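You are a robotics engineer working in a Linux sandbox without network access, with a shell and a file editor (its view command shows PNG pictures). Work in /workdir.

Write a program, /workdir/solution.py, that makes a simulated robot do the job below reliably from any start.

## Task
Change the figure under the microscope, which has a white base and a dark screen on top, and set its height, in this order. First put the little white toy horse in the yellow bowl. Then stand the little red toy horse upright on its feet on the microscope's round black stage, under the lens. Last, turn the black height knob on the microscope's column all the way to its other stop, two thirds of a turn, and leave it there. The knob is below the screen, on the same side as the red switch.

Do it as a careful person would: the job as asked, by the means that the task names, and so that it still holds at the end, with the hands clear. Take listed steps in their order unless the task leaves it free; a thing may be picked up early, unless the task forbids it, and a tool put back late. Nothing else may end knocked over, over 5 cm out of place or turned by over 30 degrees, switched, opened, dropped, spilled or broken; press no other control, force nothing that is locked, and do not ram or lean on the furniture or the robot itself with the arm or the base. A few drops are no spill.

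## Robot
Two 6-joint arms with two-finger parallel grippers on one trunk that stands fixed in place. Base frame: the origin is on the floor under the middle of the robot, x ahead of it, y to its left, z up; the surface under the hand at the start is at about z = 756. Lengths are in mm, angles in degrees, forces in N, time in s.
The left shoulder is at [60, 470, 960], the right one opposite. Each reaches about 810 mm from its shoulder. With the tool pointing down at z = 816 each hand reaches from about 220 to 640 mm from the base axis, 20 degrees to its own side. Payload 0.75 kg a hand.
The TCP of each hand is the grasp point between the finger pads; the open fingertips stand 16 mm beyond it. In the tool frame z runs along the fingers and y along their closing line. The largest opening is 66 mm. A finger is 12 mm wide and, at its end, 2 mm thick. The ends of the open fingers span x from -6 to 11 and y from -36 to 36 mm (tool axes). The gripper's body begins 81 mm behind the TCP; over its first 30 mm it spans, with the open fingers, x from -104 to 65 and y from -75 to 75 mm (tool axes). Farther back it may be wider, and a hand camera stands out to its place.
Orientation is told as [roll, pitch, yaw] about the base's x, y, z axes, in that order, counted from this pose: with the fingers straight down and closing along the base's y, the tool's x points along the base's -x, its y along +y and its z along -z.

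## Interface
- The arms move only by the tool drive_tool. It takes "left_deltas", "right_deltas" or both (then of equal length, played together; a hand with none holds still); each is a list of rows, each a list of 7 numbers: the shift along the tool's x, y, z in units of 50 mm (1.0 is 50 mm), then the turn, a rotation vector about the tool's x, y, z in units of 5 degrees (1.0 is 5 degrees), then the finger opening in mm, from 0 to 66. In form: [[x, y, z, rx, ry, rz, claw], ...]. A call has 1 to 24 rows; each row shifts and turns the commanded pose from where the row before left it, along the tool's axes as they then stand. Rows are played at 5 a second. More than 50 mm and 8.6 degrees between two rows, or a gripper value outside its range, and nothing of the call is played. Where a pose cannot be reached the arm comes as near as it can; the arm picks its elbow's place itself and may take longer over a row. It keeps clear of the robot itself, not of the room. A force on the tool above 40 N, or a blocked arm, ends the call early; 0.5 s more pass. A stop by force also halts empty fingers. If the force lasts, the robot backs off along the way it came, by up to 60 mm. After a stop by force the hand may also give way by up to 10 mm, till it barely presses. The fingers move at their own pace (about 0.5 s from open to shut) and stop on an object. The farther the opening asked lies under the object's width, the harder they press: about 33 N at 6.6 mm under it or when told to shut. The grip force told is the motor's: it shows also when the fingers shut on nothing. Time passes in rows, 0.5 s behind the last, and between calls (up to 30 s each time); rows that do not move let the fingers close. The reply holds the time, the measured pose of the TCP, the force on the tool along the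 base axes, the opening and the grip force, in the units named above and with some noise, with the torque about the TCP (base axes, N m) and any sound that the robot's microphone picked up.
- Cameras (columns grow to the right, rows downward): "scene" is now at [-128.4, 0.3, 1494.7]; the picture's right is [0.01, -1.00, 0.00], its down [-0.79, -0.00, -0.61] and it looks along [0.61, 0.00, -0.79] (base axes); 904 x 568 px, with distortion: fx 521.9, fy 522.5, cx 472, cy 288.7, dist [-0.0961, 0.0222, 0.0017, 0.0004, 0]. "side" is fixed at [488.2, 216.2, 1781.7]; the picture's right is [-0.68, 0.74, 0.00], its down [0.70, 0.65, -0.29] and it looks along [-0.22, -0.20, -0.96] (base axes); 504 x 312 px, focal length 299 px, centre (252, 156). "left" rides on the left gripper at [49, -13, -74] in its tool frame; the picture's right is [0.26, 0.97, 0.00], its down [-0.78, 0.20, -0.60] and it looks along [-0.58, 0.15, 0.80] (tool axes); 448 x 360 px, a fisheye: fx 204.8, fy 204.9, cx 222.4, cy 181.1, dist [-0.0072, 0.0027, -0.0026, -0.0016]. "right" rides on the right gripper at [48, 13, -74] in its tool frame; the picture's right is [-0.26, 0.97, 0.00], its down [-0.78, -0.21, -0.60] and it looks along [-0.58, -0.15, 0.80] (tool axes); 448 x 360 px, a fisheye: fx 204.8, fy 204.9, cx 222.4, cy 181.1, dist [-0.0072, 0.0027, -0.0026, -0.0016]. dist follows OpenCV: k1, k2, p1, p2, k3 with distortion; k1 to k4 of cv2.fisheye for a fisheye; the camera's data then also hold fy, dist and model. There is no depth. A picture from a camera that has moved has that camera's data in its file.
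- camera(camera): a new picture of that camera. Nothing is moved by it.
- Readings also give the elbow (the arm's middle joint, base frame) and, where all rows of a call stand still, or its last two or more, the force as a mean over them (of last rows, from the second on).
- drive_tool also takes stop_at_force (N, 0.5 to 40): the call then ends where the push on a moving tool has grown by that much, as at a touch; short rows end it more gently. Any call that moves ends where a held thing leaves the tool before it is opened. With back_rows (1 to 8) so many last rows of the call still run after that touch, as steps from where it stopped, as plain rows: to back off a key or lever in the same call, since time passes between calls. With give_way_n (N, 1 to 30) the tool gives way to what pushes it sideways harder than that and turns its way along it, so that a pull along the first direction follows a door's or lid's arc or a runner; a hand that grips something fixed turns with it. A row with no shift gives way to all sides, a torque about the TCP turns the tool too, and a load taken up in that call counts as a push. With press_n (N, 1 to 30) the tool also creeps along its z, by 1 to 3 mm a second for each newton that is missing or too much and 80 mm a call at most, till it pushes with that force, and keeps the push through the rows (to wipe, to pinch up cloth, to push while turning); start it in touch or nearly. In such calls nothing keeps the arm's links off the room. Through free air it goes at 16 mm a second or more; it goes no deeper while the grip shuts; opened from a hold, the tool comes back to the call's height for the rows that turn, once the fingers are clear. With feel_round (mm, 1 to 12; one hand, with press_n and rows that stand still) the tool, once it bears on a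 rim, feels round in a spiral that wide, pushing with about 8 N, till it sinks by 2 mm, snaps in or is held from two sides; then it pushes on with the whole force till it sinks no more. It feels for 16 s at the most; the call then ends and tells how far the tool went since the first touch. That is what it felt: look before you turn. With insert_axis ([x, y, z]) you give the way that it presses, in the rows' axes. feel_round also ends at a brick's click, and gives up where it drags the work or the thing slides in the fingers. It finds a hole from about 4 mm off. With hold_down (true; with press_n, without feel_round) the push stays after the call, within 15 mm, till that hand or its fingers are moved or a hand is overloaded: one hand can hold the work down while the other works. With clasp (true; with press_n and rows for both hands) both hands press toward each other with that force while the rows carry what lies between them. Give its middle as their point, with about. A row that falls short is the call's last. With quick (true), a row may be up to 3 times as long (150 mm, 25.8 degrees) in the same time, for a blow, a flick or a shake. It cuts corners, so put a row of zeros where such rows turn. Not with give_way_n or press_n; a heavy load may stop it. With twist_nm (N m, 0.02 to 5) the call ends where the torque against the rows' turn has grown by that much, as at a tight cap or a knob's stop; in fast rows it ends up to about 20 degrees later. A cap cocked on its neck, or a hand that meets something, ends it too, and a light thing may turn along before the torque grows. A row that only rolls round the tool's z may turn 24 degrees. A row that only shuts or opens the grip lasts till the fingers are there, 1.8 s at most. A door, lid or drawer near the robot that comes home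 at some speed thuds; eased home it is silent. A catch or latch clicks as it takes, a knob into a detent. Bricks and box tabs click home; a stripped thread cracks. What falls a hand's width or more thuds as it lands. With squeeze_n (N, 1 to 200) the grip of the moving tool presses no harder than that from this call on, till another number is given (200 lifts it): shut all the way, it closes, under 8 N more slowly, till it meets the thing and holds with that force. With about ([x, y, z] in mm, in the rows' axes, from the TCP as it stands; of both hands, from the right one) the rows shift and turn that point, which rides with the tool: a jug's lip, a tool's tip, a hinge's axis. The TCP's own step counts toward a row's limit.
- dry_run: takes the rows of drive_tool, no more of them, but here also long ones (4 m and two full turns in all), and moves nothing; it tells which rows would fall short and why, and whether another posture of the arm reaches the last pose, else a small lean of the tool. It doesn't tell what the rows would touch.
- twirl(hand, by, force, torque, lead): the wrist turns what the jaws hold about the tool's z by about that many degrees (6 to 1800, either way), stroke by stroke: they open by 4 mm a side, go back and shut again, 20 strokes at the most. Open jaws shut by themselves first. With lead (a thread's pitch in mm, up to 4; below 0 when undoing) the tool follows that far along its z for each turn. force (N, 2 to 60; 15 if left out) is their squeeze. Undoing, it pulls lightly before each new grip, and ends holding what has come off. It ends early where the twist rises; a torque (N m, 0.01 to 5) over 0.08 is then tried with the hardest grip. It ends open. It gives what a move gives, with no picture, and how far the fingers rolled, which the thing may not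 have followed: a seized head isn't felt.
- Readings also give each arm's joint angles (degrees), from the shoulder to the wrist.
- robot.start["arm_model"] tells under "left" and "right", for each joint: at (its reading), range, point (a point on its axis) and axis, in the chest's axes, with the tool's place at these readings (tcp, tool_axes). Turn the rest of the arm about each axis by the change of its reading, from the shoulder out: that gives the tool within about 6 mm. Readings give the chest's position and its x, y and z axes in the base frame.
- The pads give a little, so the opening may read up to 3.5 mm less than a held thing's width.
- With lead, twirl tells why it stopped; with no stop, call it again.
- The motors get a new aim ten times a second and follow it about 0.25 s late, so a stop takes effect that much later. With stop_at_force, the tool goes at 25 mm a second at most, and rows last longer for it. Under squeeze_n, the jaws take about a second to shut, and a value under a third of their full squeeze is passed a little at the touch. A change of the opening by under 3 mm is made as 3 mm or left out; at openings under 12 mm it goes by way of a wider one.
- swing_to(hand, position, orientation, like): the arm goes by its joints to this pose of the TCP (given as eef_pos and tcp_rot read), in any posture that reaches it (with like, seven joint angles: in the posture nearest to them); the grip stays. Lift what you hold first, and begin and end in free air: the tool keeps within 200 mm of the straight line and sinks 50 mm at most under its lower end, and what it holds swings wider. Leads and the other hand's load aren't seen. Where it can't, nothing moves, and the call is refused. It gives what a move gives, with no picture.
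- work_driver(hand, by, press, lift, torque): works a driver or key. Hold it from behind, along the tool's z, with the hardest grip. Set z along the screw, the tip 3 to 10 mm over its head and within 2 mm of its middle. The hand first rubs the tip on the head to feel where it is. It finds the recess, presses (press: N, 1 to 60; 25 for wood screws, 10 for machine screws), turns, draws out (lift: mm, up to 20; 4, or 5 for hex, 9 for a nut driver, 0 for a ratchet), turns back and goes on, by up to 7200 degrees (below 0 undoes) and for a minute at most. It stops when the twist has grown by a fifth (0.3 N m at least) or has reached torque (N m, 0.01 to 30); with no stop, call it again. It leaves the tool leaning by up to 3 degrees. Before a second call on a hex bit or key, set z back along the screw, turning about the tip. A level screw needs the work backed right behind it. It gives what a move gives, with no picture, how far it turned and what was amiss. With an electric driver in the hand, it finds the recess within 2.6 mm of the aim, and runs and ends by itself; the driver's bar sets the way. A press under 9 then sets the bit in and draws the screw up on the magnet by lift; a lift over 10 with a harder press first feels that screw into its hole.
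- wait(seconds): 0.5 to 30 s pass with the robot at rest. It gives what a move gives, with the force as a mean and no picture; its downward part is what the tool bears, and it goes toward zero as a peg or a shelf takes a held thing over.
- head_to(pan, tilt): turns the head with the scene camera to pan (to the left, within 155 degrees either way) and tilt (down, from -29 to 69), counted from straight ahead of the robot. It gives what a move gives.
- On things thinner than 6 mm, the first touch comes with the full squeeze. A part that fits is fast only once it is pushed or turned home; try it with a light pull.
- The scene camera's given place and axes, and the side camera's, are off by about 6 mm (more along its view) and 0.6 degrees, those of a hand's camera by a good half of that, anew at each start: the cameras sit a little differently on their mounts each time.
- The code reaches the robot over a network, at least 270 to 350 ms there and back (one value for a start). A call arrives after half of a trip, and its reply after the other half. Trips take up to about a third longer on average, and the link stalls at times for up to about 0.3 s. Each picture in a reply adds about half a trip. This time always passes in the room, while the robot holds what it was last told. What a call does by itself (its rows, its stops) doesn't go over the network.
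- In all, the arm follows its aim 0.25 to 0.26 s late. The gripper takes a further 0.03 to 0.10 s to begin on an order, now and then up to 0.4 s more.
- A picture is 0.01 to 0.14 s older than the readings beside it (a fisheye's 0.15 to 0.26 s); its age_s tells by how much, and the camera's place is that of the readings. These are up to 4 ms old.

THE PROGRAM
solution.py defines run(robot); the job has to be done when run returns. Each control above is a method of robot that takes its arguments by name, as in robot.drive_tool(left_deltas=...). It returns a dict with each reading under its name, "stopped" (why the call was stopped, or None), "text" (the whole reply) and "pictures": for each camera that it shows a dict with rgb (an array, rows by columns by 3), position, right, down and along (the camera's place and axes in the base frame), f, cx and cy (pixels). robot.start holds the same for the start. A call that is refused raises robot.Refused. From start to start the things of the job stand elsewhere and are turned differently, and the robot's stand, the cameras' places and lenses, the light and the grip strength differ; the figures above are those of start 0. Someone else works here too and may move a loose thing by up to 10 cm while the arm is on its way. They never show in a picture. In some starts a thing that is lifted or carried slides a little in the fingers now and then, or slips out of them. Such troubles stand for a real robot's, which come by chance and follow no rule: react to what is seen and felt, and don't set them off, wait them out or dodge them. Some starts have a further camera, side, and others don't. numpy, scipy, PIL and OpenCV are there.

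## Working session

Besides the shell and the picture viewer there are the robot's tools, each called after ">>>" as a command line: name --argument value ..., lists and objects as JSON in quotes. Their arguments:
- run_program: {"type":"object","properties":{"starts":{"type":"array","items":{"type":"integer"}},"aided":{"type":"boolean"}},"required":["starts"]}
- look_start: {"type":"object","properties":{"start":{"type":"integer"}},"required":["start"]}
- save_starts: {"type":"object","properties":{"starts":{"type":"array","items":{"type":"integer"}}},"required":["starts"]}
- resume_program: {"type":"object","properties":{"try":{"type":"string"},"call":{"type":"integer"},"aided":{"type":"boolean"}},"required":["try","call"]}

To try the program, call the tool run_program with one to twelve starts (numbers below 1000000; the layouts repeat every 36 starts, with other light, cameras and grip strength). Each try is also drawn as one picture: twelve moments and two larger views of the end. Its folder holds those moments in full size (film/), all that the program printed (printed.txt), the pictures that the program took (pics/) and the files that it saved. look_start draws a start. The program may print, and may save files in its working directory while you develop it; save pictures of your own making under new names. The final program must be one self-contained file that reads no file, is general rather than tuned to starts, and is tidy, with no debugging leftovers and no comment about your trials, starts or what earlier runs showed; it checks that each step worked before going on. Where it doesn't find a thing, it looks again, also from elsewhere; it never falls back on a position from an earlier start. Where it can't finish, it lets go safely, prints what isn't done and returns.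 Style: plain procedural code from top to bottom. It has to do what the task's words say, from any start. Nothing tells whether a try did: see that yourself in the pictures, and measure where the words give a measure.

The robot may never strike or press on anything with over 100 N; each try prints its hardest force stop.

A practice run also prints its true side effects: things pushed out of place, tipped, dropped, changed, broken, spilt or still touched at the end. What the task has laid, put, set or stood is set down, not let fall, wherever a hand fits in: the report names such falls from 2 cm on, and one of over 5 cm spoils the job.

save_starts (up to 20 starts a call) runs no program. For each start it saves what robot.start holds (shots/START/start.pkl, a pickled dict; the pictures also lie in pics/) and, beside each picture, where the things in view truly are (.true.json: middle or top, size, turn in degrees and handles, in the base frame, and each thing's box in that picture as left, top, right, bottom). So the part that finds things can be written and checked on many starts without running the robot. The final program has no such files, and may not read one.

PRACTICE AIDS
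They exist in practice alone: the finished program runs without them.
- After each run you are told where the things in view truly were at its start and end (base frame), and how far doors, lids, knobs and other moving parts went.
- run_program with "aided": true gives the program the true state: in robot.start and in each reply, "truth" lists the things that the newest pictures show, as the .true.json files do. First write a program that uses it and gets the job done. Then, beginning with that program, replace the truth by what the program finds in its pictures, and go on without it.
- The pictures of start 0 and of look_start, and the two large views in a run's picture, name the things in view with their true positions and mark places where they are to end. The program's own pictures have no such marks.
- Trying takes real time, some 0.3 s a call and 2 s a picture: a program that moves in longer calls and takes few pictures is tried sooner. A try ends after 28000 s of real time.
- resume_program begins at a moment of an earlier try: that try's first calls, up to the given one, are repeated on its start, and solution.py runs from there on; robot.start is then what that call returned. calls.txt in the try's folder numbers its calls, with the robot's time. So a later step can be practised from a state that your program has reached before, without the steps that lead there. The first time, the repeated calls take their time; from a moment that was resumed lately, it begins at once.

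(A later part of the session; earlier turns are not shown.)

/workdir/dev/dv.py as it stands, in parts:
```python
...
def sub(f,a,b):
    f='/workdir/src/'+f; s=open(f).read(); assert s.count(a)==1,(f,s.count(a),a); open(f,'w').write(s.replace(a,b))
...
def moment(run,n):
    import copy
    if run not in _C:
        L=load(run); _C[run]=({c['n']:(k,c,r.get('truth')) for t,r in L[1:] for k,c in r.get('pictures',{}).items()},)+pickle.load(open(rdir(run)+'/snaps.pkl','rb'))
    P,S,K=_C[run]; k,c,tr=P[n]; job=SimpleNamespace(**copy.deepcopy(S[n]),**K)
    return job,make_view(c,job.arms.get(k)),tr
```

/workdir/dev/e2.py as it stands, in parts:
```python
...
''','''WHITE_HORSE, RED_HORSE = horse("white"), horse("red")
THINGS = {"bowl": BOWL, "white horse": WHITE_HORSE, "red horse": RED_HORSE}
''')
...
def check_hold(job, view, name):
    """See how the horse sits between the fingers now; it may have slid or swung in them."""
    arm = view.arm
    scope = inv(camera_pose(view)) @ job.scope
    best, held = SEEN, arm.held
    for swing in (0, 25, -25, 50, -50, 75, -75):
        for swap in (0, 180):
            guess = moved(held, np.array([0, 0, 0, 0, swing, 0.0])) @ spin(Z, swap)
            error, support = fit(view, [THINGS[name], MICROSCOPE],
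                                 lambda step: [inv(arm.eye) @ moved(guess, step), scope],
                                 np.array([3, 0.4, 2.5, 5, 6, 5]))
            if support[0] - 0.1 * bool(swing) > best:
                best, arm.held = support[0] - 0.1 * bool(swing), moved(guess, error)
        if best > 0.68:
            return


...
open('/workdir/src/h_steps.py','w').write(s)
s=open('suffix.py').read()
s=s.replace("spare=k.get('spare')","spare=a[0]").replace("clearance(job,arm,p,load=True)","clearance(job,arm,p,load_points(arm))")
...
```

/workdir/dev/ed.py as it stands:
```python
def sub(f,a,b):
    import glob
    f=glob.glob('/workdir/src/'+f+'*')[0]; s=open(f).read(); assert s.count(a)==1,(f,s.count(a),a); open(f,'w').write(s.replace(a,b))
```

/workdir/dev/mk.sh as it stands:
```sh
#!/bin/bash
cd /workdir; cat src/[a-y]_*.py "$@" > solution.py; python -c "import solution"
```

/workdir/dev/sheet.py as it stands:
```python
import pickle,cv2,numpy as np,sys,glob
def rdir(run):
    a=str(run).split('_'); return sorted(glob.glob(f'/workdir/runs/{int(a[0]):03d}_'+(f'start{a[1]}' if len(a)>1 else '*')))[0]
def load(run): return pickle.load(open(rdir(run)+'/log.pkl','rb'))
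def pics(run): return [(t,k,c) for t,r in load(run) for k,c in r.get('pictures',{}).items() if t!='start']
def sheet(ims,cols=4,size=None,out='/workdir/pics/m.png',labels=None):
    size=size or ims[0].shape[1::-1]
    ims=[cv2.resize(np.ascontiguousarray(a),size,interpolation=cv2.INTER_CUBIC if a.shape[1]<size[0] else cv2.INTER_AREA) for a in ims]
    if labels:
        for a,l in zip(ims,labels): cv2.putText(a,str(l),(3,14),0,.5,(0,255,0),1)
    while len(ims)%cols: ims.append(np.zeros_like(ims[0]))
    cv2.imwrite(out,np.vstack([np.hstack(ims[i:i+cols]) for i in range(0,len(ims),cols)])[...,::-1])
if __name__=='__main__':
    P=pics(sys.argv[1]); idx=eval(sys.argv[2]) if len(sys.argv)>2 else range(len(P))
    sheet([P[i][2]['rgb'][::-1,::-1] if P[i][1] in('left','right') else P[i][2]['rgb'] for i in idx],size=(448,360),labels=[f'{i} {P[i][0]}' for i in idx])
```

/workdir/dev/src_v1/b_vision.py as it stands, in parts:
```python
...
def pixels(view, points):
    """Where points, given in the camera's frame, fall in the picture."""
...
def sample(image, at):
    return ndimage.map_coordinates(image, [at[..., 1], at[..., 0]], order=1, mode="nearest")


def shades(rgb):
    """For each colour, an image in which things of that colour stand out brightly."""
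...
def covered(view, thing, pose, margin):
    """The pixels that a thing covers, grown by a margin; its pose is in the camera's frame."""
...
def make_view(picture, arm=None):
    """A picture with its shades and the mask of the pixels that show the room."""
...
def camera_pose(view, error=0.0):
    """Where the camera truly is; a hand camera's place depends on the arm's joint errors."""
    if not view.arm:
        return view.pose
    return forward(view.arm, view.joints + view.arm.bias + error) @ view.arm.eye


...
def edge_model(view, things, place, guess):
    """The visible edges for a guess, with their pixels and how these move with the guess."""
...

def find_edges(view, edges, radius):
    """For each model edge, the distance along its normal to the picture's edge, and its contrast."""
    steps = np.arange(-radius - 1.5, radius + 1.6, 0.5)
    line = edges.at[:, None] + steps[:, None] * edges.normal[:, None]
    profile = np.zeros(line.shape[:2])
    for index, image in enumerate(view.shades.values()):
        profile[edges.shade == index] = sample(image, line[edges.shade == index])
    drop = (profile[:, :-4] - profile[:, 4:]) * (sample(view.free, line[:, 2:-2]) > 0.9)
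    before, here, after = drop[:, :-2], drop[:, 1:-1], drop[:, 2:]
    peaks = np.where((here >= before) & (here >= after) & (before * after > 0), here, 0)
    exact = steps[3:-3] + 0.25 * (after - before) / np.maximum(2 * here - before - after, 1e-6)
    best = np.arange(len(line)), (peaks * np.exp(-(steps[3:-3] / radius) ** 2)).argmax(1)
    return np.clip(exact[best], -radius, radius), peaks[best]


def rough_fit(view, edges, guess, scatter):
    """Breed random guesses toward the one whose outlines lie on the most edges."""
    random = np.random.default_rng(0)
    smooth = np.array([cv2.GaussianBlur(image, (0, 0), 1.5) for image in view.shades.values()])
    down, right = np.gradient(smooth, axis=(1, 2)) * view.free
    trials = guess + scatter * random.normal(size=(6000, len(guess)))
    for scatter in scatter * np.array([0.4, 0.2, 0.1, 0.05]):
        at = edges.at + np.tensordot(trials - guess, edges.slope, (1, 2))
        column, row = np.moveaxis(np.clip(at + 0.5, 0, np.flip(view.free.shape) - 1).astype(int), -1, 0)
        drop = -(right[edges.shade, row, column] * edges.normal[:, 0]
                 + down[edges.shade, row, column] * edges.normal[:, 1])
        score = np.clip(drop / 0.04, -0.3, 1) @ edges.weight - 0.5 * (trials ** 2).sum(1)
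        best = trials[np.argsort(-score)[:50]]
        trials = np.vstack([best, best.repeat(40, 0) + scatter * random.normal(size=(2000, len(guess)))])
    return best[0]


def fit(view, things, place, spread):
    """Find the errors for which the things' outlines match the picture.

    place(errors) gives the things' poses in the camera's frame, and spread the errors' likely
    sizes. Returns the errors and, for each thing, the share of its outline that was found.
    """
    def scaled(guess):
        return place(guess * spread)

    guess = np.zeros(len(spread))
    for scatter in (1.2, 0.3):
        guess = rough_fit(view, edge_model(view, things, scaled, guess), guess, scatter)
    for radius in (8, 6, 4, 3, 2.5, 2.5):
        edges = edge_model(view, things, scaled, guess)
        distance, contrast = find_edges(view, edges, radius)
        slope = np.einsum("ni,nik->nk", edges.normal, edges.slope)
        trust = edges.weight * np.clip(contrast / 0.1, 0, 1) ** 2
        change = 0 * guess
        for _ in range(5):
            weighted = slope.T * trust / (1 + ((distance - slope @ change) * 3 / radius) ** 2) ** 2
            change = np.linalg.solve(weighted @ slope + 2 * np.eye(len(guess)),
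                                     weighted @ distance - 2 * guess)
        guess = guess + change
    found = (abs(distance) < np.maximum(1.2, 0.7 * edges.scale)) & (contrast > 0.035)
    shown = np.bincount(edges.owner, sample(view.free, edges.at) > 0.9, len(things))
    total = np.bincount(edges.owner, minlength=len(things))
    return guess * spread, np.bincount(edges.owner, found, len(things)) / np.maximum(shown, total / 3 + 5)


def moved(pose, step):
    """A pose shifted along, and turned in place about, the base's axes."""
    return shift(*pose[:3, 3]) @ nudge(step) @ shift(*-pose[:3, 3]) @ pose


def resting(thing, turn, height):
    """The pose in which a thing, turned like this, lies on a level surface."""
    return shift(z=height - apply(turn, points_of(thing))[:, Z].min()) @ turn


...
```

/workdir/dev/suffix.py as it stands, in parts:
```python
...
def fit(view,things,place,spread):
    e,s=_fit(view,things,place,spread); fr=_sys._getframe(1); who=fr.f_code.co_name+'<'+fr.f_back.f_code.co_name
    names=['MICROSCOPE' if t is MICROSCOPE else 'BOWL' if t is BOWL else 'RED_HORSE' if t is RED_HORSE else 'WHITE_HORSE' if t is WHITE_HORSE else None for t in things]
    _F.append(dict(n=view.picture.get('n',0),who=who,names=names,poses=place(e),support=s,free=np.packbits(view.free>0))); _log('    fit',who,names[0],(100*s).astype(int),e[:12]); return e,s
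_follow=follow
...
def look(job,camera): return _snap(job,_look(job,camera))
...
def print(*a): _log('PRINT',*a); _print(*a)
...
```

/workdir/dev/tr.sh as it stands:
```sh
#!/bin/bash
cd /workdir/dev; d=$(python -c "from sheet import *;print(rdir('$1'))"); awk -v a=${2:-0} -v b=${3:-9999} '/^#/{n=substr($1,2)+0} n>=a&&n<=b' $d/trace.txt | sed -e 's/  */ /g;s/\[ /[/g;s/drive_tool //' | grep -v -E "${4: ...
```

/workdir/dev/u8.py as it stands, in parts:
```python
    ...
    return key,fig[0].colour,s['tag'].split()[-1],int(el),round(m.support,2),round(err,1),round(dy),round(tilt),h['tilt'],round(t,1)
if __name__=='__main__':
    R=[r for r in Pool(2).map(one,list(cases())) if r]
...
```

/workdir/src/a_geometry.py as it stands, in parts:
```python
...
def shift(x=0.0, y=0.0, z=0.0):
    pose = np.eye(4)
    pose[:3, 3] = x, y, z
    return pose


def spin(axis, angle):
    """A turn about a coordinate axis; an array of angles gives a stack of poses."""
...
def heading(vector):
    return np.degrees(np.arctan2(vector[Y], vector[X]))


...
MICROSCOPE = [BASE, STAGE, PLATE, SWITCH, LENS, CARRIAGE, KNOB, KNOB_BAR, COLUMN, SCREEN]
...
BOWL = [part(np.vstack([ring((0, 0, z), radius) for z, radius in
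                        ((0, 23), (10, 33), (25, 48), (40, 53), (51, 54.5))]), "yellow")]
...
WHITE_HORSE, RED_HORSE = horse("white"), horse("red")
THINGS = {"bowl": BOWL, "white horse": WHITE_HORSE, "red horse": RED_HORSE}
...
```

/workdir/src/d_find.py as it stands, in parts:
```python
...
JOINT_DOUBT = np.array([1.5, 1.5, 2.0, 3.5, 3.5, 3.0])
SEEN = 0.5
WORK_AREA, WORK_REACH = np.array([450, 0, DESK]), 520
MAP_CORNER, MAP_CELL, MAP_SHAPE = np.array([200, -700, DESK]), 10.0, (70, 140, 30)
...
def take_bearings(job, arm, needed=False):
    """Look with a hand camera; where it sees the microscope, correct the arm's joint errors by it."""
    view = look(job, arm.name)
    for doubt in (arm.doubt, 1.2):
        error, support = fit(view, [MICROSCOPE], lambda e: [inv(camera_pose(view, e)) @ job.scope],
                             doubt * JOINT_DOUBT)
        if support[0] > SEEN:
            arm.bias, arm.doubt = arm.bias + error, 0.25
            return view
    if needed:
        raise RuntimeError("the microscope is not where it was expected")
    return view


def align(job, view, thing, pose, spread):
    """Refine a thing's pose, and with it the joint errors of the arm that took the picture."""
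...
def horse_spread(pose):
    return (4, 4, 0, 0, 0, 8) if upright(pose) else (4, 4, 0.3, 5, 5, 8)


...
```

View /workdir/pics/m.png

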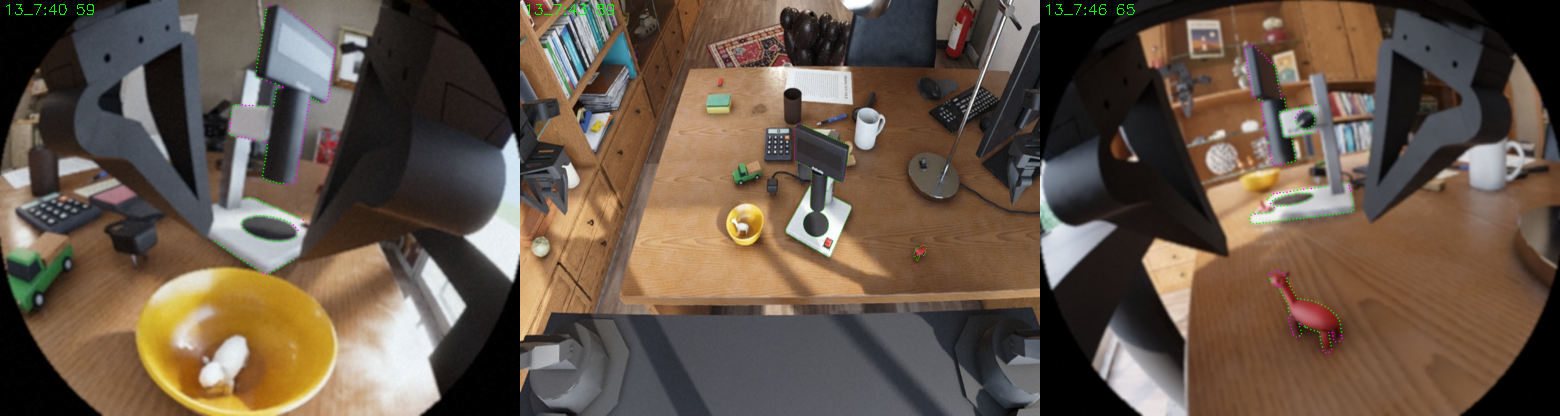

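```bash
cd /workdir/dev; ./tr.sh 13_7 46 54 'truth|miss|align<best' | cut -c1-150 | head -22; ./tr.sh 13_7 47 52 | grep align; n=$(./tr.sh 13_7 46 53 | grep "camera right" | sed 's/#//;s/ .*//' | tr '\n' ',' | sed 's/,$//'); echo $n; python multi.py "13_7:$n" 150
```

```text
#46 camera right peer_at<locate_horse
 fit take_bearings<take_bearings MICROSCOPE [67] [2.1 1.2 0.4 -0.5 1.4 1. ]
 BEST [353.6 -375.4 778.6] yaw 117 tilt 0 0.65
 choose az -243 dip 32 way [0.3 -0.6 0.7] q [-16. 34. 105. -141. -88. 29.] room [16.5] 0.1 s
 route room [46 46 44 43 45 44] zmax 854.0 0.0 s
#47 travel<pick_up<stand_red_on_stage 15 t 134.1 [383.1, -443.4, 850.0] q [-18 33 105 -141 -90 27] F [-5 1 -2] Mz -0.05 gap 40.9 0.0 
#48 camera right pick_up<stand_red_on_stage
 fit take_bearings<take_bearings MICROSCOPE [75] [-0.4 0.6 0.6 -0.6 0. 0.3]
 BEST [354.3 -375.4 778.6] yaw 118 tilt 0 0.41
PRINT stand_red_on_stage: the red horse is not where it was expected
#49 glide<withdraw<recover 5 t 136.9 [383.2, -443.7, 854.6] q [-18 32 105 -141 -90 28] F [5 -2 -2] Mz 0.03 gap 40.9 0.1 
#50 glide<withdraw<recover 5 t 138.7 [384.8, -449.7, 860.1] q [-19 32 104 -142 -92 28] F [1 -1 -3] Mz -0.05 gap 40.9 0.0 
 route room [42 71 103 94 80 72 66 75 99 99 102 112 131 161 146] zmax 1080.0 0.6 s
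#51 travel<park<recover 24 t 144.9 [467.7, -604.2, 986.8] q [-8 -6 126 -59 26 10] F [0 -2 -10] Mz -0.05 gap 40.9 0.1 
#52 travel<park<recover 18 t 149.3 [251.3, -481.7, 1093.8] q [-5 -35 115 1 95 -4] F [-5 2 -5] Mz 0.04 gap 40.9 0.1 
#54 camera scene survey<recover
 fit find_microscope<survey MICROSCOPE [86] [0.8 0.8 -4.6 -0.3 -0. 1. ]
 BEST [360.2 -371.9 778.6] yaw 119 tilt 0 0.89
 fit align<find_bowl BOWL [100 86] [0.2 1.2 0. 0. 0. 0. 0. 0. 0. 0. 0. 0. ]
 fit align<best_match RED_HORSE [41 74] [0.9 0.1 0. 0. 0. 1.5 -0. -0.1 -0. 0.1 -0.4 0. ]
 fit align<best_match RED_HORSE [33 74] [1.2 -0.3 0. 0. 0. -0.6 -0. -0.1 0. 0.1 -0.4 -0. ]
46,48
```

View /workdir/pics/m.png

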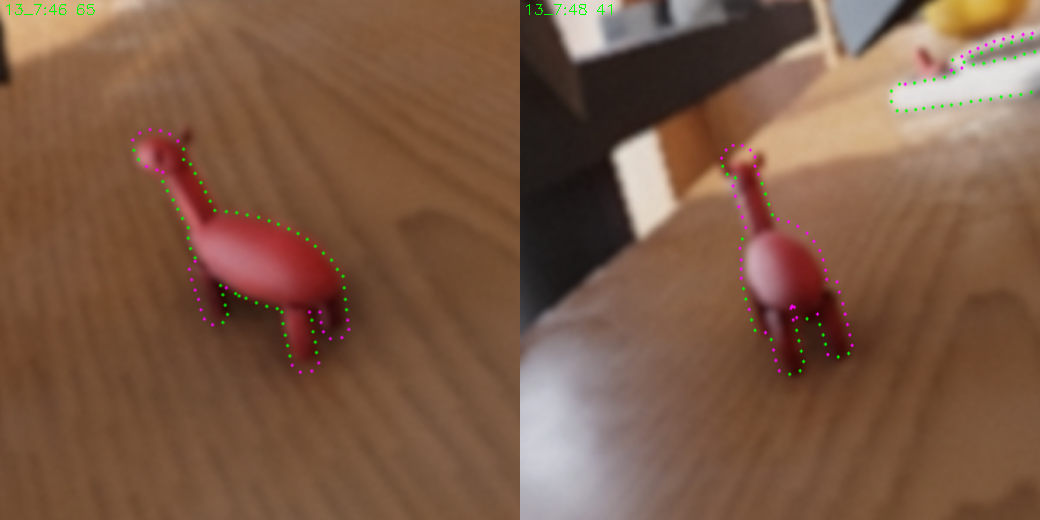

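```bash
cd /workdir/dev; cat > u9.py <<'E'
import dv
from dv import *
from multiprocessing import Pool
cv2.setNumThreads(1)
def measures(job,view,fig,pose):
    cam=inv(camera_pose(view)); e=edge_model(view,[fig,MICROSCOPE],lambda g:[cam@pose,cam@job.scope],np.zeros(1)); m=(e.owner==0)&(sample(view.free,e.at)>.9); den=max(m.sum(),(e.owner==0).sum()/3+5)
    d,c=find_edges(view,e,2.5); im=view.shades[fig[0].colour]; w=np.maximum(1.5,1.2*e.scale)[:,None]
    dr=sample(im,e.at-w*e.normal)-sample(im,e.at+w*e.normal)
    t=e.normal[:,::-1]*(1,-1); al=abs(sample(im,e.at-w*t)-sample(im,e.at+w*t))
    return [((abs(d)<np.maximum(1.2,.7*e.scale))&(c>.035))[m].sum()/den,((abs(d)<np.maximum(1.8,1.0*e.scale))&(c>.025))[m].sum()/den,(dr>.04)[m].sum()/den,((dr>.025)&(al<.5*dr))[m].sum()/den]
def one(run):
    out=[]
    for line in open(rdir(run)+'/trace.txt'):
        w=line.split()
        if len(w)>3 and w[1]=='camera' and w[2]!='scene' and w[3].split('<')[0] in('pick_up','peer_at'):
            job,view,tr=moment(run,int(w[0][1:])); name='white horse' if w[2]=='left' else 'red horse'; fig=THINGS[name]
            pose=job.places.get(name)
            if w[3].startswith('peer'): continue
            r=[]; b=view.arm.bias
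            for p in (pose,shift(*(pose[:3,Y]*35))@pose,shift(*(pose[:3,Y]*-35))@pose,pose@spin(Z,180),shift(*pose[:2,3])@resting(fig,spin(Z,heading(pose[:,X]))@spin(Y,67),pose[2,3]-20.4)):
                view.arm.bias=b; m=align(job,view,fig,p,horse_spread(p)); view.arm.bias=b+m.error; r.append(measures(job,view,fig,m.pose))
            out.append((run+w[0],name,np.array(r)))
    return out
if __name__=='__main__':
    R=sum(Pool(2).map(one,sys.argv[1:]),[]); np.set_printoptions(precision=2)
    for name in('white horse','red horse'):
        A=np.array([r[2] for r in R if r[1]==name]); print(name,len(A))
        for k in range(A.shape[2]): print('  true',np.percentile(A[:,0,k],[0,10,50]),'away',np.percentile(A[:,1:3,k],[50,90,100]),'flip margin',np.percentile(A[:,0,k]-A[:,3,k],[0,10,50]),'nose margin',np.percentile(A[:,0,k]-A[:,4,k],[0,10,50]))
E
OMP_NUM_THREADS=1 python u9.py 13_4 13_7 13_8 13_9 13_10 13_11
```

```text
white horse 22
  true [0.32 0.34 0.71] away [0.21 0.29 0.36] flip margin [-0.07  0.    0.11] nose margin [0.01 0.06 0.39]
  true [0.36 0.43 0.73] away [0.28 0.36 0.41] flip margin [-0.1   0.01  0.08] nose margin [-0.03  0.05  0.37]
  true [0.34 0.42 0.71] away [0.34 0.44 0.51] flip margin [-0.08 -0.01  0.08] nose margin [-0.06 -0.03  0.27]
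  true [0.25 0.32 0.53] away [0.18 0.24 0.3 ] flip margin [-0.03  0.01  0.09] nose margin [0.05 0.12 0.34]
red horse 22
  true [0.39 0.41 0.81] away [0.   0.24 0.95] flip margin [0.03 0.05 0.15] nose margin [-0.01  0.03  0.42]
  true [0.51 0.52 0.9 ] away [0.   0.27 0.99] flip margin [-0.03  0.01  0.15] nose margin [-0.01  0.02  0.4 ]
  true [0.75 0.76 0.92] away [0.   0.27 1.  ] flip margin [0.04 0.1  0.15] nose margin [0.13 0.15 0.32]
  true [0.58 0.63 0.77] away [0.   0.25 0.9 ] flip margin [-0.    0.03  0.16] nose margin [0.15 0.17 0.36]
```

```bash
cd /workdir/dev; python - <<'E'
s=open('u9.py').read()
i=s.index("    return [((abs(d)<np.maximum(1.2"); j=s.index("def one")
s=s[:i]+"    return [x[m].sum()/den for x in ((dr>.025)&(al<.5*dr),(dr>.02)&(al<.7*dr),(abs(dr)>.015)&(al<.5*abs(dr)),(abs(dr)>.02)&(al<.7*abs(dr)))]\n"+s[j:]
s+="    print([(r[0],r[2][0,2].round(2).item()) for r in R if r[1]=='white horse'])\n"
open('u9.py','w').write(s)
E
OMP_NUM_THREADS=1 python u9.py 13_4 13_7 13_8 13_9 13_10 13_11
```

```text
white horse 22
  true [0.25 0.32 0.53] away [0.18 0.24 0.3 ] flip margin [-0.03  0.01  0.09] nose margin [0.05 0.12 0.34]
  true [0.29 0.36 0.57] away [0.22 0.3  0.41] flip margin [-0.06  0.02  0.09] nose margin [0.05 0.12 0.33]
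  true [0.38 0.42 0.67] away [0.23 0.3  0.34] flip margin [-0.01  0.02  0.13] nose margin [0.09 0.17 0.38]
  true [0.44 0.47 0.72] away [0.28 0.35 0.45] flip margin [-0.02  0.04  0.15] nose margin [0.08 0.15 0.36]
red horse 22
  true [0.58 0.63 0.77] away [0.   0.25 0.9 ] flip margin [-0.    0.03  0.16] nose margin [0.15 0.17 0.36]
  true [0.66 0.68 0.82] away [0.   0.25 0.96] flip margin [0.01 0.07 0.16] nose margin [0.11 0.17 0.34]
  true [0.6  0.65 0.78] away [0.01 0.3  0.9 ] flip margin [-0.04  0.01  0.15] nose margin [0.15 0.18 0.32]
  true [0.67 0.7  0.82] away [0.   0.31 0.96] flip margin [-0.04  0.05  0.12] nose margin [0.12 0.16 0.3 ]
[('13_4#14', 0.82), ('13_4#16', 0.71), ('13_4#20', 0.45), ('13_4#23', 0.38), ('13_7#15', 0.75), ('13_7#17', 0.68), ('13_7#20', 0.65), ('13_7#23', 0.5), ('13_8#13', 0.76), ('13_8#15', 0.76), ('13_8#17', 0.56), ('13_9#16', 0.75), ('13_9#18', 0.8), ('13_9#21', 0.62), ('13_10#13', 0.73), ('13_10#15', 0.68), ('13_10#17', 0.57), ('13_10#21', 0.4), ('13_11#13', 0.79), ('13_11#15', 0.58), ('13_11#18', 0.51), ('13_11#21', 0.42)]
```

```bash
cd /workdir/dev; cat > u10.py <<'E'
import dv
from dv import *
from multiprocessing import Pool
cv2.setNumThreads(1)
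def one(run):
    out=[]; rng=np.random.default_rng(1)
    for line in open(rdir(run)+'/trace.txt'):
        w=line.split()
        if len(w)>3 and w[1]=='camera':
            job,view,tr=moment(run,int(w[0][1:])); tag=w[2][0]+' '+w[3].split('<')[0]
            if job.scope is None: continue
            a=rng.uniform(0,6.3); off=shift(50*np.cos(a),50*np.sin(a))
            if view.arm:
                r=[fit(view,[MICROSCOPE],lambda e:[inv(camera_pose(view,e))@s],k*JOINT_DOUBT)[1][0] for s,k in((job.scope,.25),(off@job.scope,.25),(off@job.scope,1.2))]
                out.append((tag,run+w[0],r))
            if 'put_white' in tag or tag=='s survey':
                out.append(('BOWL '+tag,run+w[0],[align(job,view,BOWL,p,(8,8,0,0,0,0)).support for p in(job.places['bowl'],off@job.places['bowl'],off@off@job.places['bowl'])]))
    return out
if __name__=='__main__':
    R=sum(Pool(2).map(one,sys.argv[1:]),[]); np.set_printoptions(precision=2)
    for t in sorted({r[0] for r in R}):
        A=np.array([r[2] for r in R if r[0]==t]); n=[r[1] for r in R if r[0]==t]; print(t[:22].ljust(22),len(A),np.percentile(A[:,0],[0,10,50]),n[A[:,0].argmin()],'off',np.percentile(A[:,1],[50,100]),np.percentile(A[:,2],[50,100]))
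E
OMP_NUM_THREADS=1 python u10.py 13_4 13_7 13_8 13_9 13_10 13_11; python - <<'E'
from ed import sub
sub('b','''    found = (abs(distance) < np.maximum(1.2, 0.7 * edges.scale)) & (contrast > 0.035)
    shown = np.bincount(edges.owner, sample(view.free, edges.at) > 0.9, len(things))
    total = np.bincount(edges.owner, minlength=len(things))
    return guess * spread, np.bincount(edges.owner, found, len(things)) / np.maximum(shown, total / 3 + 5)
''','''    return guess * spread, [support_of(view, edge_model(view, things, scaled, guess))]
''')
sub('b','''def rough_fit(''','''def support_of(view, edges):
    """The share of the first thing's outline along which the picture has an edge."""
    across = np.maximum(1.5, 1.2 * edges.scale)[:, None] * edges.normal
    along = across[:, ::-1] * (1, -1)
    shade = shades_at(view, edges, edges.at[:, None] + np.stack([across, -across, along, -along], 1))
    step, drift = abs(shade[:, 0] - shade[:, 1]), abs(shade[:, 2] - shade[:, 3])
    own = edges.owner == 0
    shown = own & (sample(view.free, edges.at) > 0.9)
    return (shown & (step > 0.02) & (drift < 0.7 * step)).sum() / max(shown.sum(), own.sum() / 3 + 5)


def rough_fit(''')
sub('b','''    profile = np.zeros(line.shape[:2])
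    for index, image in enumerate(view.shades.values()):
        profile[edges.shade == index] = sample(image, line[edges.shade == index])
''','''    profile = shades_at(view, edges, line)
''')
sub('b','''def find_edges(''','''def shades_at(view, edges, at):
    """For each edge, the values of its own shade at a row of pixels."""
    values = np.zeros(at.shape[:2])
    for index, image in enumerate(view.shades.values()):
        values[edges.shade == index] = sample(image, at[edges.shade == index])
    return values


def find_edges(''')
E
echo; OMP_NUM_THREADS=1 python u10.py 13_4 13_7 13_8 13_9 13_10 13_11
```

```text
BOWL l put_white_in_bo 18 [0.63 0.74 0.89] 13_4#33 off [0.07 0.79] [0.06 0.17]
BOWL s put_white_in_bo 6 [0.47 0.5  0.75] 13_7#30 off [0.07 0.12] [0.03 0.12]
BOWL s survey          10 [0.52 0.92 1.  ] 13_4#104 off [0.12 1.  ] [0.03 0.09]
l peer_at              6 [0.83 0.85 0.89] 13_7#11 off [0.17 0.21] [0.88 0.9 ]
l pick_up              22 [0.75 0.8  0.84] 13_9#16 off [0.2  0.36] [0.69 0.88]
l put_white_in_bowl    18 [0.4  0.49 0.66] 13_10#30 off [0.4  0.63] [0.49 0.75]
l travel               3 [0.84 0.85 0.91] 13_4#12 off [0.28 0.3 ] [0.84 0.89]
r peer_at              11 [0.67 0.69 0.81] 13_7#46 off [0.29 0.54] [0.56 0.85]
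r pick_up              22 [0.   0.38 0.69] 13_11#50 off [0.38 0.67] [0.54 0.87]
r stand_on             21 [0.82 0.83 0.85] 13_9#64 off [0.25 0.35] [0.4  0.91]
r stand_red_on_stage   10 [0.   0.58 0.91] 13_11#59 off [0.2  0.61] [0.88 0.94]
r travel               10 [0.7  0.71 0.83] 13_4#63 off [0.35 0.82] [0.54 0.92]
r turn_knob            25 [0.59 0.64 0.69] 13_8#79 off [0.22 0.32] [0.53 0.73]

BOWL l put_white_in_bo 18 [0.88 0.91 0.99] 13_8#26 off [0.15 0.93] [0.17 0.34]
BOWL s put_white_in_bo 6 [0.45 0.61 0.8 ] 13_7#30 off [0.07 0.09] [0.07 0.15]
BOWL s survey          10 [0.95 0.96 1.  ] 13_11#102 off [0.21 1.  ] [0.11 0.25]
l peer_at              6 [0.9  0.91 0.91] 13_9#11 off [0.37 0.39] [0.92 0.93]
l pick_up              22 [0.87 0.89 0.91] 13_4#20 off [0.48 0.6 ] [0.9  0.95]
l put_white_in_bowl    18 [0.41 0.49 0.74] 13_10#30 off [0.57 0.9 ] [0.72 0.95]
l travel               3 [0.9  0.9  0.94] 13_4#12 off [0.39 0.41] [0.9  0.94]
r peer_at              11 [0.85 0.86 0.92] 13_7#46 off [0.61 0.8 ] [0.76 0.98]
r pick_up              22 [0.   0.38 0.83] 13_11#50 off [0.59 0.92] [0.73 0.95]
r stand_on             21 [0.83 0.85 0.89] 13_10#62 off [0.46 0.55] [0.62 0.93]
r stand_red_on_stage   10 [0.   0.76 0.92] 13_11#59 off [0.41 0.77] [0.91 0.93]
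r travel               10 [0.7  0.89 0.93] 13_4#63 off [0.61 0.83] [0.79 0.96]
r turn_knob            25 [0.82 0.85 0.89] 13_9#99 off [0.33 0.5 ] [0.83 0.94]
```

```bash
cd /workdir/dev; python - <<'E'
from ed import sub
sub('b','[support_of(view, edge_model(view, things, scaled, guess))]','support_of(view, edge_model(view, things, scaled, guess))')
sub('b','''Returns the errors and, for each thing, the share of its outline that was found.''','''Returns the errors and the support that the picture gives to the first thing.''')
sub('d','SEEN = 0.5\n','SEEN, WELL_SEEN = 0.5, 0.75\n')
sub('d','''    view = look(job, arm.name)
''','''    view = look(job, arm.name)
    if arm.held is not None:
        view.free[covered(view, RED_HORSE, inv(arm.eye) @ arm.held, 3)] = 0
''')
sub('d','''        if support[0] > SEEN:
            arm.bias''','''        if support > WELL_SEEN:
            arm.bias''')
sub('d','if support[0] > SEEN:','if support > WELL_SEEN:')
sub('g','''    arm = view.arm
    scope''','''    arm, view = view.arm, make_view(view.picture, view.arm)
    scope''')
sub('g','''            if support[0] - 0.1 * bool(swing) > best:
                best, arm.held = support[0] - 0.1 * bool(swing), moved(guess, error)
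        if best > 0.68:''','''            if support - 0.1 * bool(swing) > best:
                best, arm.held = support - 0.1 * bool(swing), moved(guess, error)
        if best > WELL_SEEN:''')
s=open('suffix.py').read().replace('support=s,','support=[s],').replace('(100*s).astype(int)','int(100*s)'); open('suffix.py','w').write(s)
E
./mk.sh dev/suffix.py; cat > sm.sh <<'E'
#!/bin/bash
# short summary of runs: choices, held checks, prints
for r in "$@"; do echo "== $r"; ./tr.sh $r | awk '/^#/{n=$1} /choose/{printf "[az %s dip %s %s] ",$3,$5,$(NF-2)} /PRINT|Error/{printf "\n%s %s\n",n,$0}'; done
E
chmod +x sm.sh
```

```text
(no output)
```

>>> run_program --starts '[7,12,13,14,15,16]' --aided true

```text
start 7: the program ran to its end; ended at 11 s after 6 calls; force stops 0; side effects: none; picture: runs/014_start7/film.png
truly, at the start (base frame, mm): toy horse middle [441.0, -72.0, 795.0], turned 90.0 degrees; trinket bowl middle [424.0, 136.0, 782.0], turned -124.0 degrees; toy horse middle [352.0, -376.0, 779.0], turned 119.0 degrees; coin microscope stage top [441.0, -77.0, 772.0], turned -120.0 degrees; coin microscope focus dial middle [472.0, -133.0, 908.0], turned to 0.0 degrees (shut 0.0, open 240.0); coin microscope middle [462.0, -89.0, 901.0], turned -120.0 degrees; coin microscope lamp switch middle [380.0, -108.0, 777.0], turned to -0.0 degrees (shut 0.0, open 40.0); coin microscope plug middle [555.0, 60.0, 777.0], turned 89.0 degrees; desk lamp arm middle [596.0, -184.0, 1292.0], turned to 0.1 degrees (shut -15.0, open 35.0); coin microscope cord middle [598.0, -15.0, 770.0]; model lorry middle [620.0, 150.0, 776.0], turned 110.0 degrees; calculator point key middle [702.0, 56.0, 771.0], slid to -0.0 (shut 0.0, open 2.0); calculator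 zero key middle [702.0, 78.0, 771.0], slid to -0.0 (shut 0.0, open 2.0); calculator equals key middle [702.0, 34.0, 771.0], slid to -0.0 (shut 0.0, open 2.0); calculator plus key middle [702.0, 12.0, 771.0], slid to -0.0 (shut 0.0, open 2.0); ink pad middle [670.0, -79.0, 764.0], turned 91.0 degrees
truly, at the end (base frame, mm): toy horse middle [441.0, -72.0, 795.0], turned 90.0 degrees; trinket bowl middle [424.0, 136.0, 782.0], turned -124.0 degrees; toy horse middle [352.0, -376.0, 779.0], turned 119.0 degrees; coin microscope stage top [441.0, -77.0, 772.0], turned -120.0 degrees; coin microscope focus dial middle [472.0, -133.0, 908.0], turned to 0.0 degrees (shut 0.0, open 240.0)
truly, parts that move: coin microscope focus dial turns from 0 (shut) to 240 (open) degrees: 0 at the start, 0 to 0 on the way, 0 at the end; coin microscope lamp switch turns from 0 (shut) to 40 (open) degrees: -0 at the start, -0 to -0 on the way, -0 at the end; desk lamp arm turns from -15 (shut) to 35 (open) degrees: 0.1 at the start, 0.1 to 0.1 on the way, 0.1 at the end; calculator point key slides from 0 (shut) to 2 (open) mm: -0 at the start, -0 to -0 on the way, -0 at the end; calculator zero key slides from 0 (shut) to 2 (open) mm: -0 at the start, -0 to -0 on the way, -0 at the end; calculator equals key slides from 0 (shut) to 2 (open) mm: -0 at the start, -0 to -0 on the way, -0 at the end; calculator plus key slides from 0 (shut) to 2 (open) mm: -0 at the start, -0 to -0 on the way, -0 at the end
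CRASH oses]
               ~~~~~^^^^^^^^^^^^^^^^^^^^^^^^^^^^^^^^^^^^^^^^^^^^^
  File "solution.py", line 513, in align
    return SimpleNamespace(support=support[0], pose=moved(pose, error[:6]), error=error[6:12])
                                   ~~~~~~~^^^
IndexError: invalid index to scalar variable.

start 12: the program ran to its end; ended at 11 s after 6 calls; force stops 0; side effects: none; picture: runs/014_start12/film.png
truly, at the start (base frame, mm): toy horse middle [491.0, -22.0, 795.0], turned 90.0 degrees; trinket bowl middle [422.0, 187.0, 782.0], turned 175.0 degrees; toy horse middle [411.0, -363.0, 779.0], turned 56.0 degrees; coin microscope stage top [491.0, -27.0, 772.0], turned -120.0 degrees; coin microscope focus dial middle [522.0, -83.0, 908.0], turned to 0.0 degrees (shut 0.0, open 240.0); coin microscope middle [512.0, -40.0, 901.0], turned -120.0 degrees; coin microscope lamp switch middle [430.0, -59.0, 777.0], turned to -0.0 degrees (shut 0.0, open 40.0); coin microscope plug middle [605.0, 110.0, 777.0], turned 89.0 degrees; coin microscope cord middle [648.0, 35.0, 770.0]; desk lamp arm middle [646.0, -134.0, 1292.0], turned to 0.1 degrees (shut -15.0, open 35.0); model lorry middle [670.0, 200.0, 776.0], turned 110.0 degrees
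truly, at the end (base frame, mm): toy horse middle [491.0, -22.0, 795.0], turned 90.0 degrees; trinket bowl middle [422.0, 187.0, 782.0], turned 175.0 degrees; toy horse middle [411.0, -363.0, 779.0], turned 56.0 degrees; coin microscope stage top [491.0, -27.0, 772.0], turned -120.0 degrees; coin microscope focus dial middle [522.0, -83.0, 908.0], turned to 0.0 degrees (shut 0.0, open 240.0)
truly, parts that move: coin microscope focus dial turns from 0 (shut) to 240 (open) degrees: 0 at the start, 0 to 0 on the way, 0 at the end; coin microscope lamp switch turns from 0 (shut) to 40 (open) degrees: -0 at the start, -0 to -0 on the way, -0 at the end; desk lamp arm turns from -15 (shut) to 35 (open) degrees: 0.1 at the start, 0.1 to 0.1 on the way, 0.1 at the end
CRASH oses]
               ~~~~~^^^^^^^^^^^^^^^^^^^^^^^^^^^^^^^^^^^^^^^^^^^^^
  File "solution.py", line 513, in align
    return SimpleNamespace(support=support[0], pose=moved(pose, error[:6]), error=error[6:12])
                                   ~~~~~~~^^^
IndexError: invalid index to scalar variable.

start 13: the program ran to its end; ended at 12 s after 6 calls; force stops 0; side effects: none; picture: runs/014_start13/film.png
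truly, at the start (base frame, mm): toy horse middle [491.0, 28.0, 795.0], turned 90.0 degrees; trinket bowl middle [447.0, 269.0, 782.0], turned -53.0 degrees; toy horse middle [378.0, -260.0, 779.0], turned -178.0 degrees; coin microscope stage top [491.0, 23.0, 772.0], turned -120.0 degrees; coin microscope focus dial middle [522.0, -33.0, 908.0], turned to 0.0 degrees (shut 0.0, open 240.0); coin microscope middle [512.0, 10.0, 901.0], turned -120.0 degrees; coin microscope lamp switch middle [430.0, -9.0, 777.0], turned to -0.0 degrees (shut 0.0, open 40.0); coin microscope plug middle [605.0, 160.0, 777.0], turned 89.0 degrees; coin microscope cord middle [648.0, 85.0, 770.0]; desk lamp arm middle [646.0, -84.0, 1292.0], turned to 0.1 degrees (shut -15.0, open 35.0); model lorry middle [670.0, 250.0, 776.0], turned 110.0 degrees
truly, at the end (base frame, mm): toy horse middle [491.0, 28.0, 795.0], turned 90.0 degrees; trinket bowl middle [447.0, 269.0, 782.0], turned -53.0 degrees; toy horse middle [378.0, -260.0, 779.0], turned -178.0 degrees; coin microscope stage top [491.0, 23.0, 772.0], turned -120.0 degrees; coin microscope focus dial middle [522.0, -33.0, 908.0], turned to 0.0 degrees (shut 0.0, open 240.0)
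truly, parts that move: coin microscope focus dial turns from 0 (shut) to 240 (open) degrees: 0 at the start, 0 to 0 on the way, 0 at the end; coin microscope lamp switch turns from 0 (shut) to 40 (open) degrees: -0 at the start, -0 to -0 on the way, -0 at the end; desk lamp arm turns from -15 (shut) to 35 (open) degrees: 0.1 at the start, 0.1 to 0.1 on the way, 0.1 at the end
CRASH oses]
               ~~~~~^^^^^^^^^^^^^^^^^^^^^^^^^^^^^^^^^^^^^^^^^^^^^
  File "solution.py", line 513, in align
    return SimpleNamespace(support=support[0], pose=moved(pose, error[:6]), error=error[6:12])
                                   ~~~~~~~^^^
IndexError: invalid index to scalar variable.

start 14: the program ran to its end; ended at 11 s after 6 calls; force stops 0; side effects: none; picture: runs/014_start14/film.png
truly, at the start (base frame, mm): toy horse middle [491.0, -21.0, 795.0], turned 90.0 degrees; trinket bowl middle [463.0, 241.0, 782.0], turned 90.0 degrees; toy horse middle [486.0, -331.0, 779.0], turned 74.0 degrees; coin microscope stage top [491.0, -27.0, 772.0], turned -120.0 degrees; coin microscope focus dial middle [522.0, -83.0, 908.0], turned to 0.0 degrees (shut 0.0, open 240.0); coin microscope middle [512.0, -39.0, 901.0], turned -120.0 degrees; coin microscope lamp switch middle [430.0, -58.0, 777.0], turned to -0.0 degrees (shut 0.0, open 40.0); coin microscope plug middle [605.0, 110.0, 777.0], turned 89.0 degrees; coin microscope cord middle [648.0, 35.0, 770.0]; desk lamp arm middle [646.0, -134.0, 1292.0], turned to 0.1 degrees (shut -15.0, open 35.0); rubber stamp middle [720.0, -150.0, 795.0], turned 100.0 degrees; model lorry middle [670.0, 200.0, 776.0], turned 110.0 degrees; desk lamp middle [655.0, -450.0, 1041.0], turned 90.0 degrees
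truly, at the end (base frame, mm): toy horse middle [491.0, -21.0, 795.0], turned 90.0 degrees; trinket bowl middle [463.0, 241.0, 782.0], turned 90.0 degrees; toy horse middle [486.0, -331.0, 779.0], turned 74.0 degrees; coin microscope stage top [491.0, -27.0, 772.0], turned -120.0 degrees; coin microscope focus dial middle [522.0, -83.0, 908.0], turned to 0.0 degrees (shut 0.0, open 240.0)
truly, parts that move: coin microscope focus dial turns from 0 (shut) to 240 (open) degrees: 0 at the start, 0 to 0 on the way, 0 at the end; coin microscope lamp switch turns from 0 (shut) to 40 (open) degrees: -0 at the start, -0 to -0 on the way, -0 at the end; desk lamp arm turns from -15 (shut) to 35 (open) degrees: 0.1 at the start, 0.1 to 0.1 on the way, 0.1 at the end
CRASH oses]
               ~~~~~^^^^^^^^^^^^^^^^^^^^^^^^^^^^^^^^^^^^^^^^^^^^^
  File "solution.py", line 513, in align
    return SimpleNamespace(support=support[0], pose=moved(pose, error[:6]), error=error[6:12])
                                   ~~~~~~~^^^
IndexError: invalid index to scalar variable.

start 15: the program ran to its end; ended at 11 s after 6 calls; force stops 0; side effects: none; picture: runs/014_start15/film.png
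truly, at the start (base frame, mm): toy horse middle [491.0, -22.0, 795.0], turned 90.0 degrees; trinket bowl middle [440.0, 292.0, 782.0], turned -146.0 degrees; toy horse middle [468.0, -280.0, 779.0], turned -132.0 degrees; coin microscope stage top [491.0, -27.0, 772.0], turned -120.0 degrees; coin microscope focus dial middle [522.0, -83.0, 908.0], turned to 0.0 degrees (shut 0.0, open 240.0); coin microscope middle [512.0, -40.0, 901.0], turned -120.0 degrees; coin microscope lamp switch middle [430.0, -59.0, 777.0], turned to -0.0 degrees (shut 0.0, open 40.0); coin microscope plug middle [605.0, 110.0, 777.0], turned 89.0 degrees; desk lamp arm middle [646.0, -134.0, 1292.0], turned to 0.1 degrees (shut -15.0, open 35.0); coin microscope cord middle [648.0, 35.0, 770.0]; model lorry middle [670.0, 200.0, 776.0], turned 110.0 degrees
truly, at the end (base frame, mm): toy horse middle [491.0, -22.0, 795.0], turned 90.0 degrees; trinket bowl middle [440.0, 292.0, 782.0], turned -146.0 degrees; toy horse middle [468.0, -280.0, 779.0], turned -132.0 degrees; coin microscope stage top [491.0, -27.0, 772.0], turned -120.0 degrees; coin microscope focus dial middle [522.0, -83.0, 908.0], turned to 0.0 degrees (shut 0.0, open 240.0)
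truly, parts that move: coin microscope focus dial turns from 0 (shut) to 240 (open) degrees: 0 at the start, 0 to 0 on the way, 0 at the end; coin microscope lamp switch turns from 0 (shut) to 40 (open) degrees: -0 at the start, -0 to -0 on the way, -0 at the end; desk lamp arm turns from -15 (shut) to 35 (open) degrees: 0.1 at the start, 0.1 to 0.1 on the way, 0.1 at the end
CRASH oses]
               ~~~~~^^^^^^^^^^^^^^^^^^^^^^^^^^^^^^^^^^^^^^^^^^^^^
  File "solution.py", line 513, in align
    return SimpleNamespace(support=support[0], pose=moved(pose, error[:6]), error=error[6:12])
                                   ~~~~~~~^^^
IndexError: invalid index to scalar variable.

start 16: the program ran to its end; ended at 11 s after 6 calls; force stops 0; side effects: none; picture: runs/014_start16/film.png
truly, at the start (base frame, mm): toy horse middle [441.0, -22.0, 795.0], turned 90.0 degrees; trinket bowl middle [334.0, 216.0, 782.0], turned -54.0 degrees; toy horse middle [335.0, -333.0, 779.0], turned -38.0 degrees; coin microscope stage top [441.0, -27.0, 772.0], turned -120.0 degrees; coin microscope focus dial middle [472.0, -83.0, 908.0], turned to 0.0 degrees (shut 0.0, open 240.0); coin microscope middle [462.0, -39.0, 901.0], turned -120.0 degrees; desk lamp arm middle [596.0, -134.0, 1292.0], turned to 0.1 degrees (shut -15.0, open 35.0); coin microscope lamp switch middle [380.0, -58.0, 777.0], turned to -0.0 degrees (shut 0.0, open 40.0); coin microscope plug middle [555.0, 110.0, 777.0], turned 89.0 degrees
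truly, at the end (base frame, mm): toy horse middle [441.0, -22.0, 795.0], turned 90.0 degrees; trinket bowl middle [334.0, 216.0, 782.0], turned -54.0 degrees; toy horse middle [335.0, -333.0, 779.0], turned -38.0 degrees; coin microscope stage top [441.0, -27.0, 772.0], turned -120.0 degrees; coin microscope focus dial middle [472.0, -83.0, 908.0], turned to 0.0 degrees (shut 0.0, open 240.0)
truly, parts that move: coin microscope focus dial turns from 0 (shut) to 240 (open) degrees: 0 at the start, 0 to 0 on the way, 0 at the end; desk lamp arm turns from -15 (shut) to 35 (open) degrees: 0.1 at the start, 0.1 to 0.1 on the way, 0.1 at the end; coin microscope lamp switch turns from 0 (shut) to 40 (open) degrees: -0 at the start, -0 to -0 on the way, -0 at the end
CRASH oses]
               ~~~~~^^^^^^^^^^^^^^^^^^^^^^^^^^^^^^^^^^^^^^^^^^^^^
  File "solution.py", line 513, in align
    return SimpleNamespace(support=support[0], pose=moved(pose, error[:6]), error=error[6:12])
                                   ~~~~~~~^^^
IndexError: invalid index to scalar variable.
```

```bash
cd /workdir/dev; sed -i 's/support=support\[0\]/support=support/' ../src/d_find.py; grep -n "support\[" ../src/*.py; ./mk.sh dev/suffix.py
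```

```text
(no output)
```

>>> run_program --starts '[7]' --aided true

```text
start 7: the program ran to its end; ended at 299 s after 115 calls; force stops 0; side effects: none; picture: runs/015_start7/film.png
truly, at the start (base frame, mm): toy horse middle [441.0, -72.0, 795.0], turned 90.0 degrees; trinket bowl middle [424.0, 136.0, 782.0], turned -124.0 degrees; toy horse middle [352.0, -376.0, 779.0], turned 119.0 degrees; coin microscope stage top [441.0, -77.0, 772.0], turned -120.0 degrees; coin microscope focus dial middle [472.0, -133.0, 908.0], turned to 0.0 degrees (shut 0.0, open 240.0); coin microscope middle [462.0, -89.0, 901.0], turned -120.0 degrees; coin microscope lamp switch middle [380.0, -108.0, 777.0], turned to -0.0 degrees (shut 0.0, open 40.0); coin microscope plug middle [555.0, 60.0, 777.0], turned 89.0 degrees; desk lamp arm middle [596.0, -184.0, 1292.0], turned to 0.1 degrees (shut -15.0, open 35.0); coin microscope cord middle [598.0, -15.0, 770.0]; model lorry middle [620.0, 150.0, 776.0], turned 110.0 degrees; calculator point key middle [702.0, 56.0, 771.0], slid to -0.0 (shut 0.0, open 2.0); calculator zero key middle [702.0, 78.0, 771.0], slid to -0.0 (shut 0.0, open 2.0); calculator equals key middle [702.0, 34.0, 771.0], slid to -0.0 (shut 0.0, open 2.0); calculator plus key middle [702.0, 12.0, 771.0], slid to -0.0 (shut 0.0, open 2.0); ink pad middle [670.0, -79.0, 764.0], turned 91.0 degrees
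truly, at the end (base frame, mm): toy horse middle [427.0, 149.0, 786.0], turned 83.0 degrees; trinket bowl middle [424.0, 137.0, 782.0], turned -125.0 degrees; toy horse middle [445.0, -76.0, 795.0], turned 1.0 degrees; coin microscope stage top [441.0, -78.0, 772.0], turned -119.0 degrees; coin microscope focus dial middle [473.0, -134.0, 908.0], turned to 240.0 degrees (shut 0.0, open 240.0)
truly, parts that move: coin microscope focus dial turns from 0 (shut) to 240 (open) degrees: 0 at the start, 0 to 240 on the way, 240 at the end; coin microscope lamp switch turns from 0 (shut) to 40 (open) degrees: -0 at the start, -0 to -0 on the way, -0 at the end; desk lamp arm turns from -15 (shut) to 35 (open) degrees: 0.1 at the start, 0.1 to 0.1 on the way, 0.1 at the end; calculator point key slides from 0 (shut) to 2 (open) mm: -0 at the start, -0 to -0 on the way, -0 at the end; calculator zero key slides from 0 (shut) to 2 (open) mm: -0 at the start, -0 to -0 on the way, -0 at the end; calculator equals key slides from 0 (shut) to 2 (open) mm: -0 at the start, -0 to -0 on the way, -0 at the end; calculator plus key slides from 0 (shut) to 2 (open) mm: -0 at the start, -0 to -0 on the way, -0 at the end; calculator one key slides from 0 (shut) to 2 (open) mm: -0 at the start, -0 to -0 on the way, -0 at the end
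Done
```

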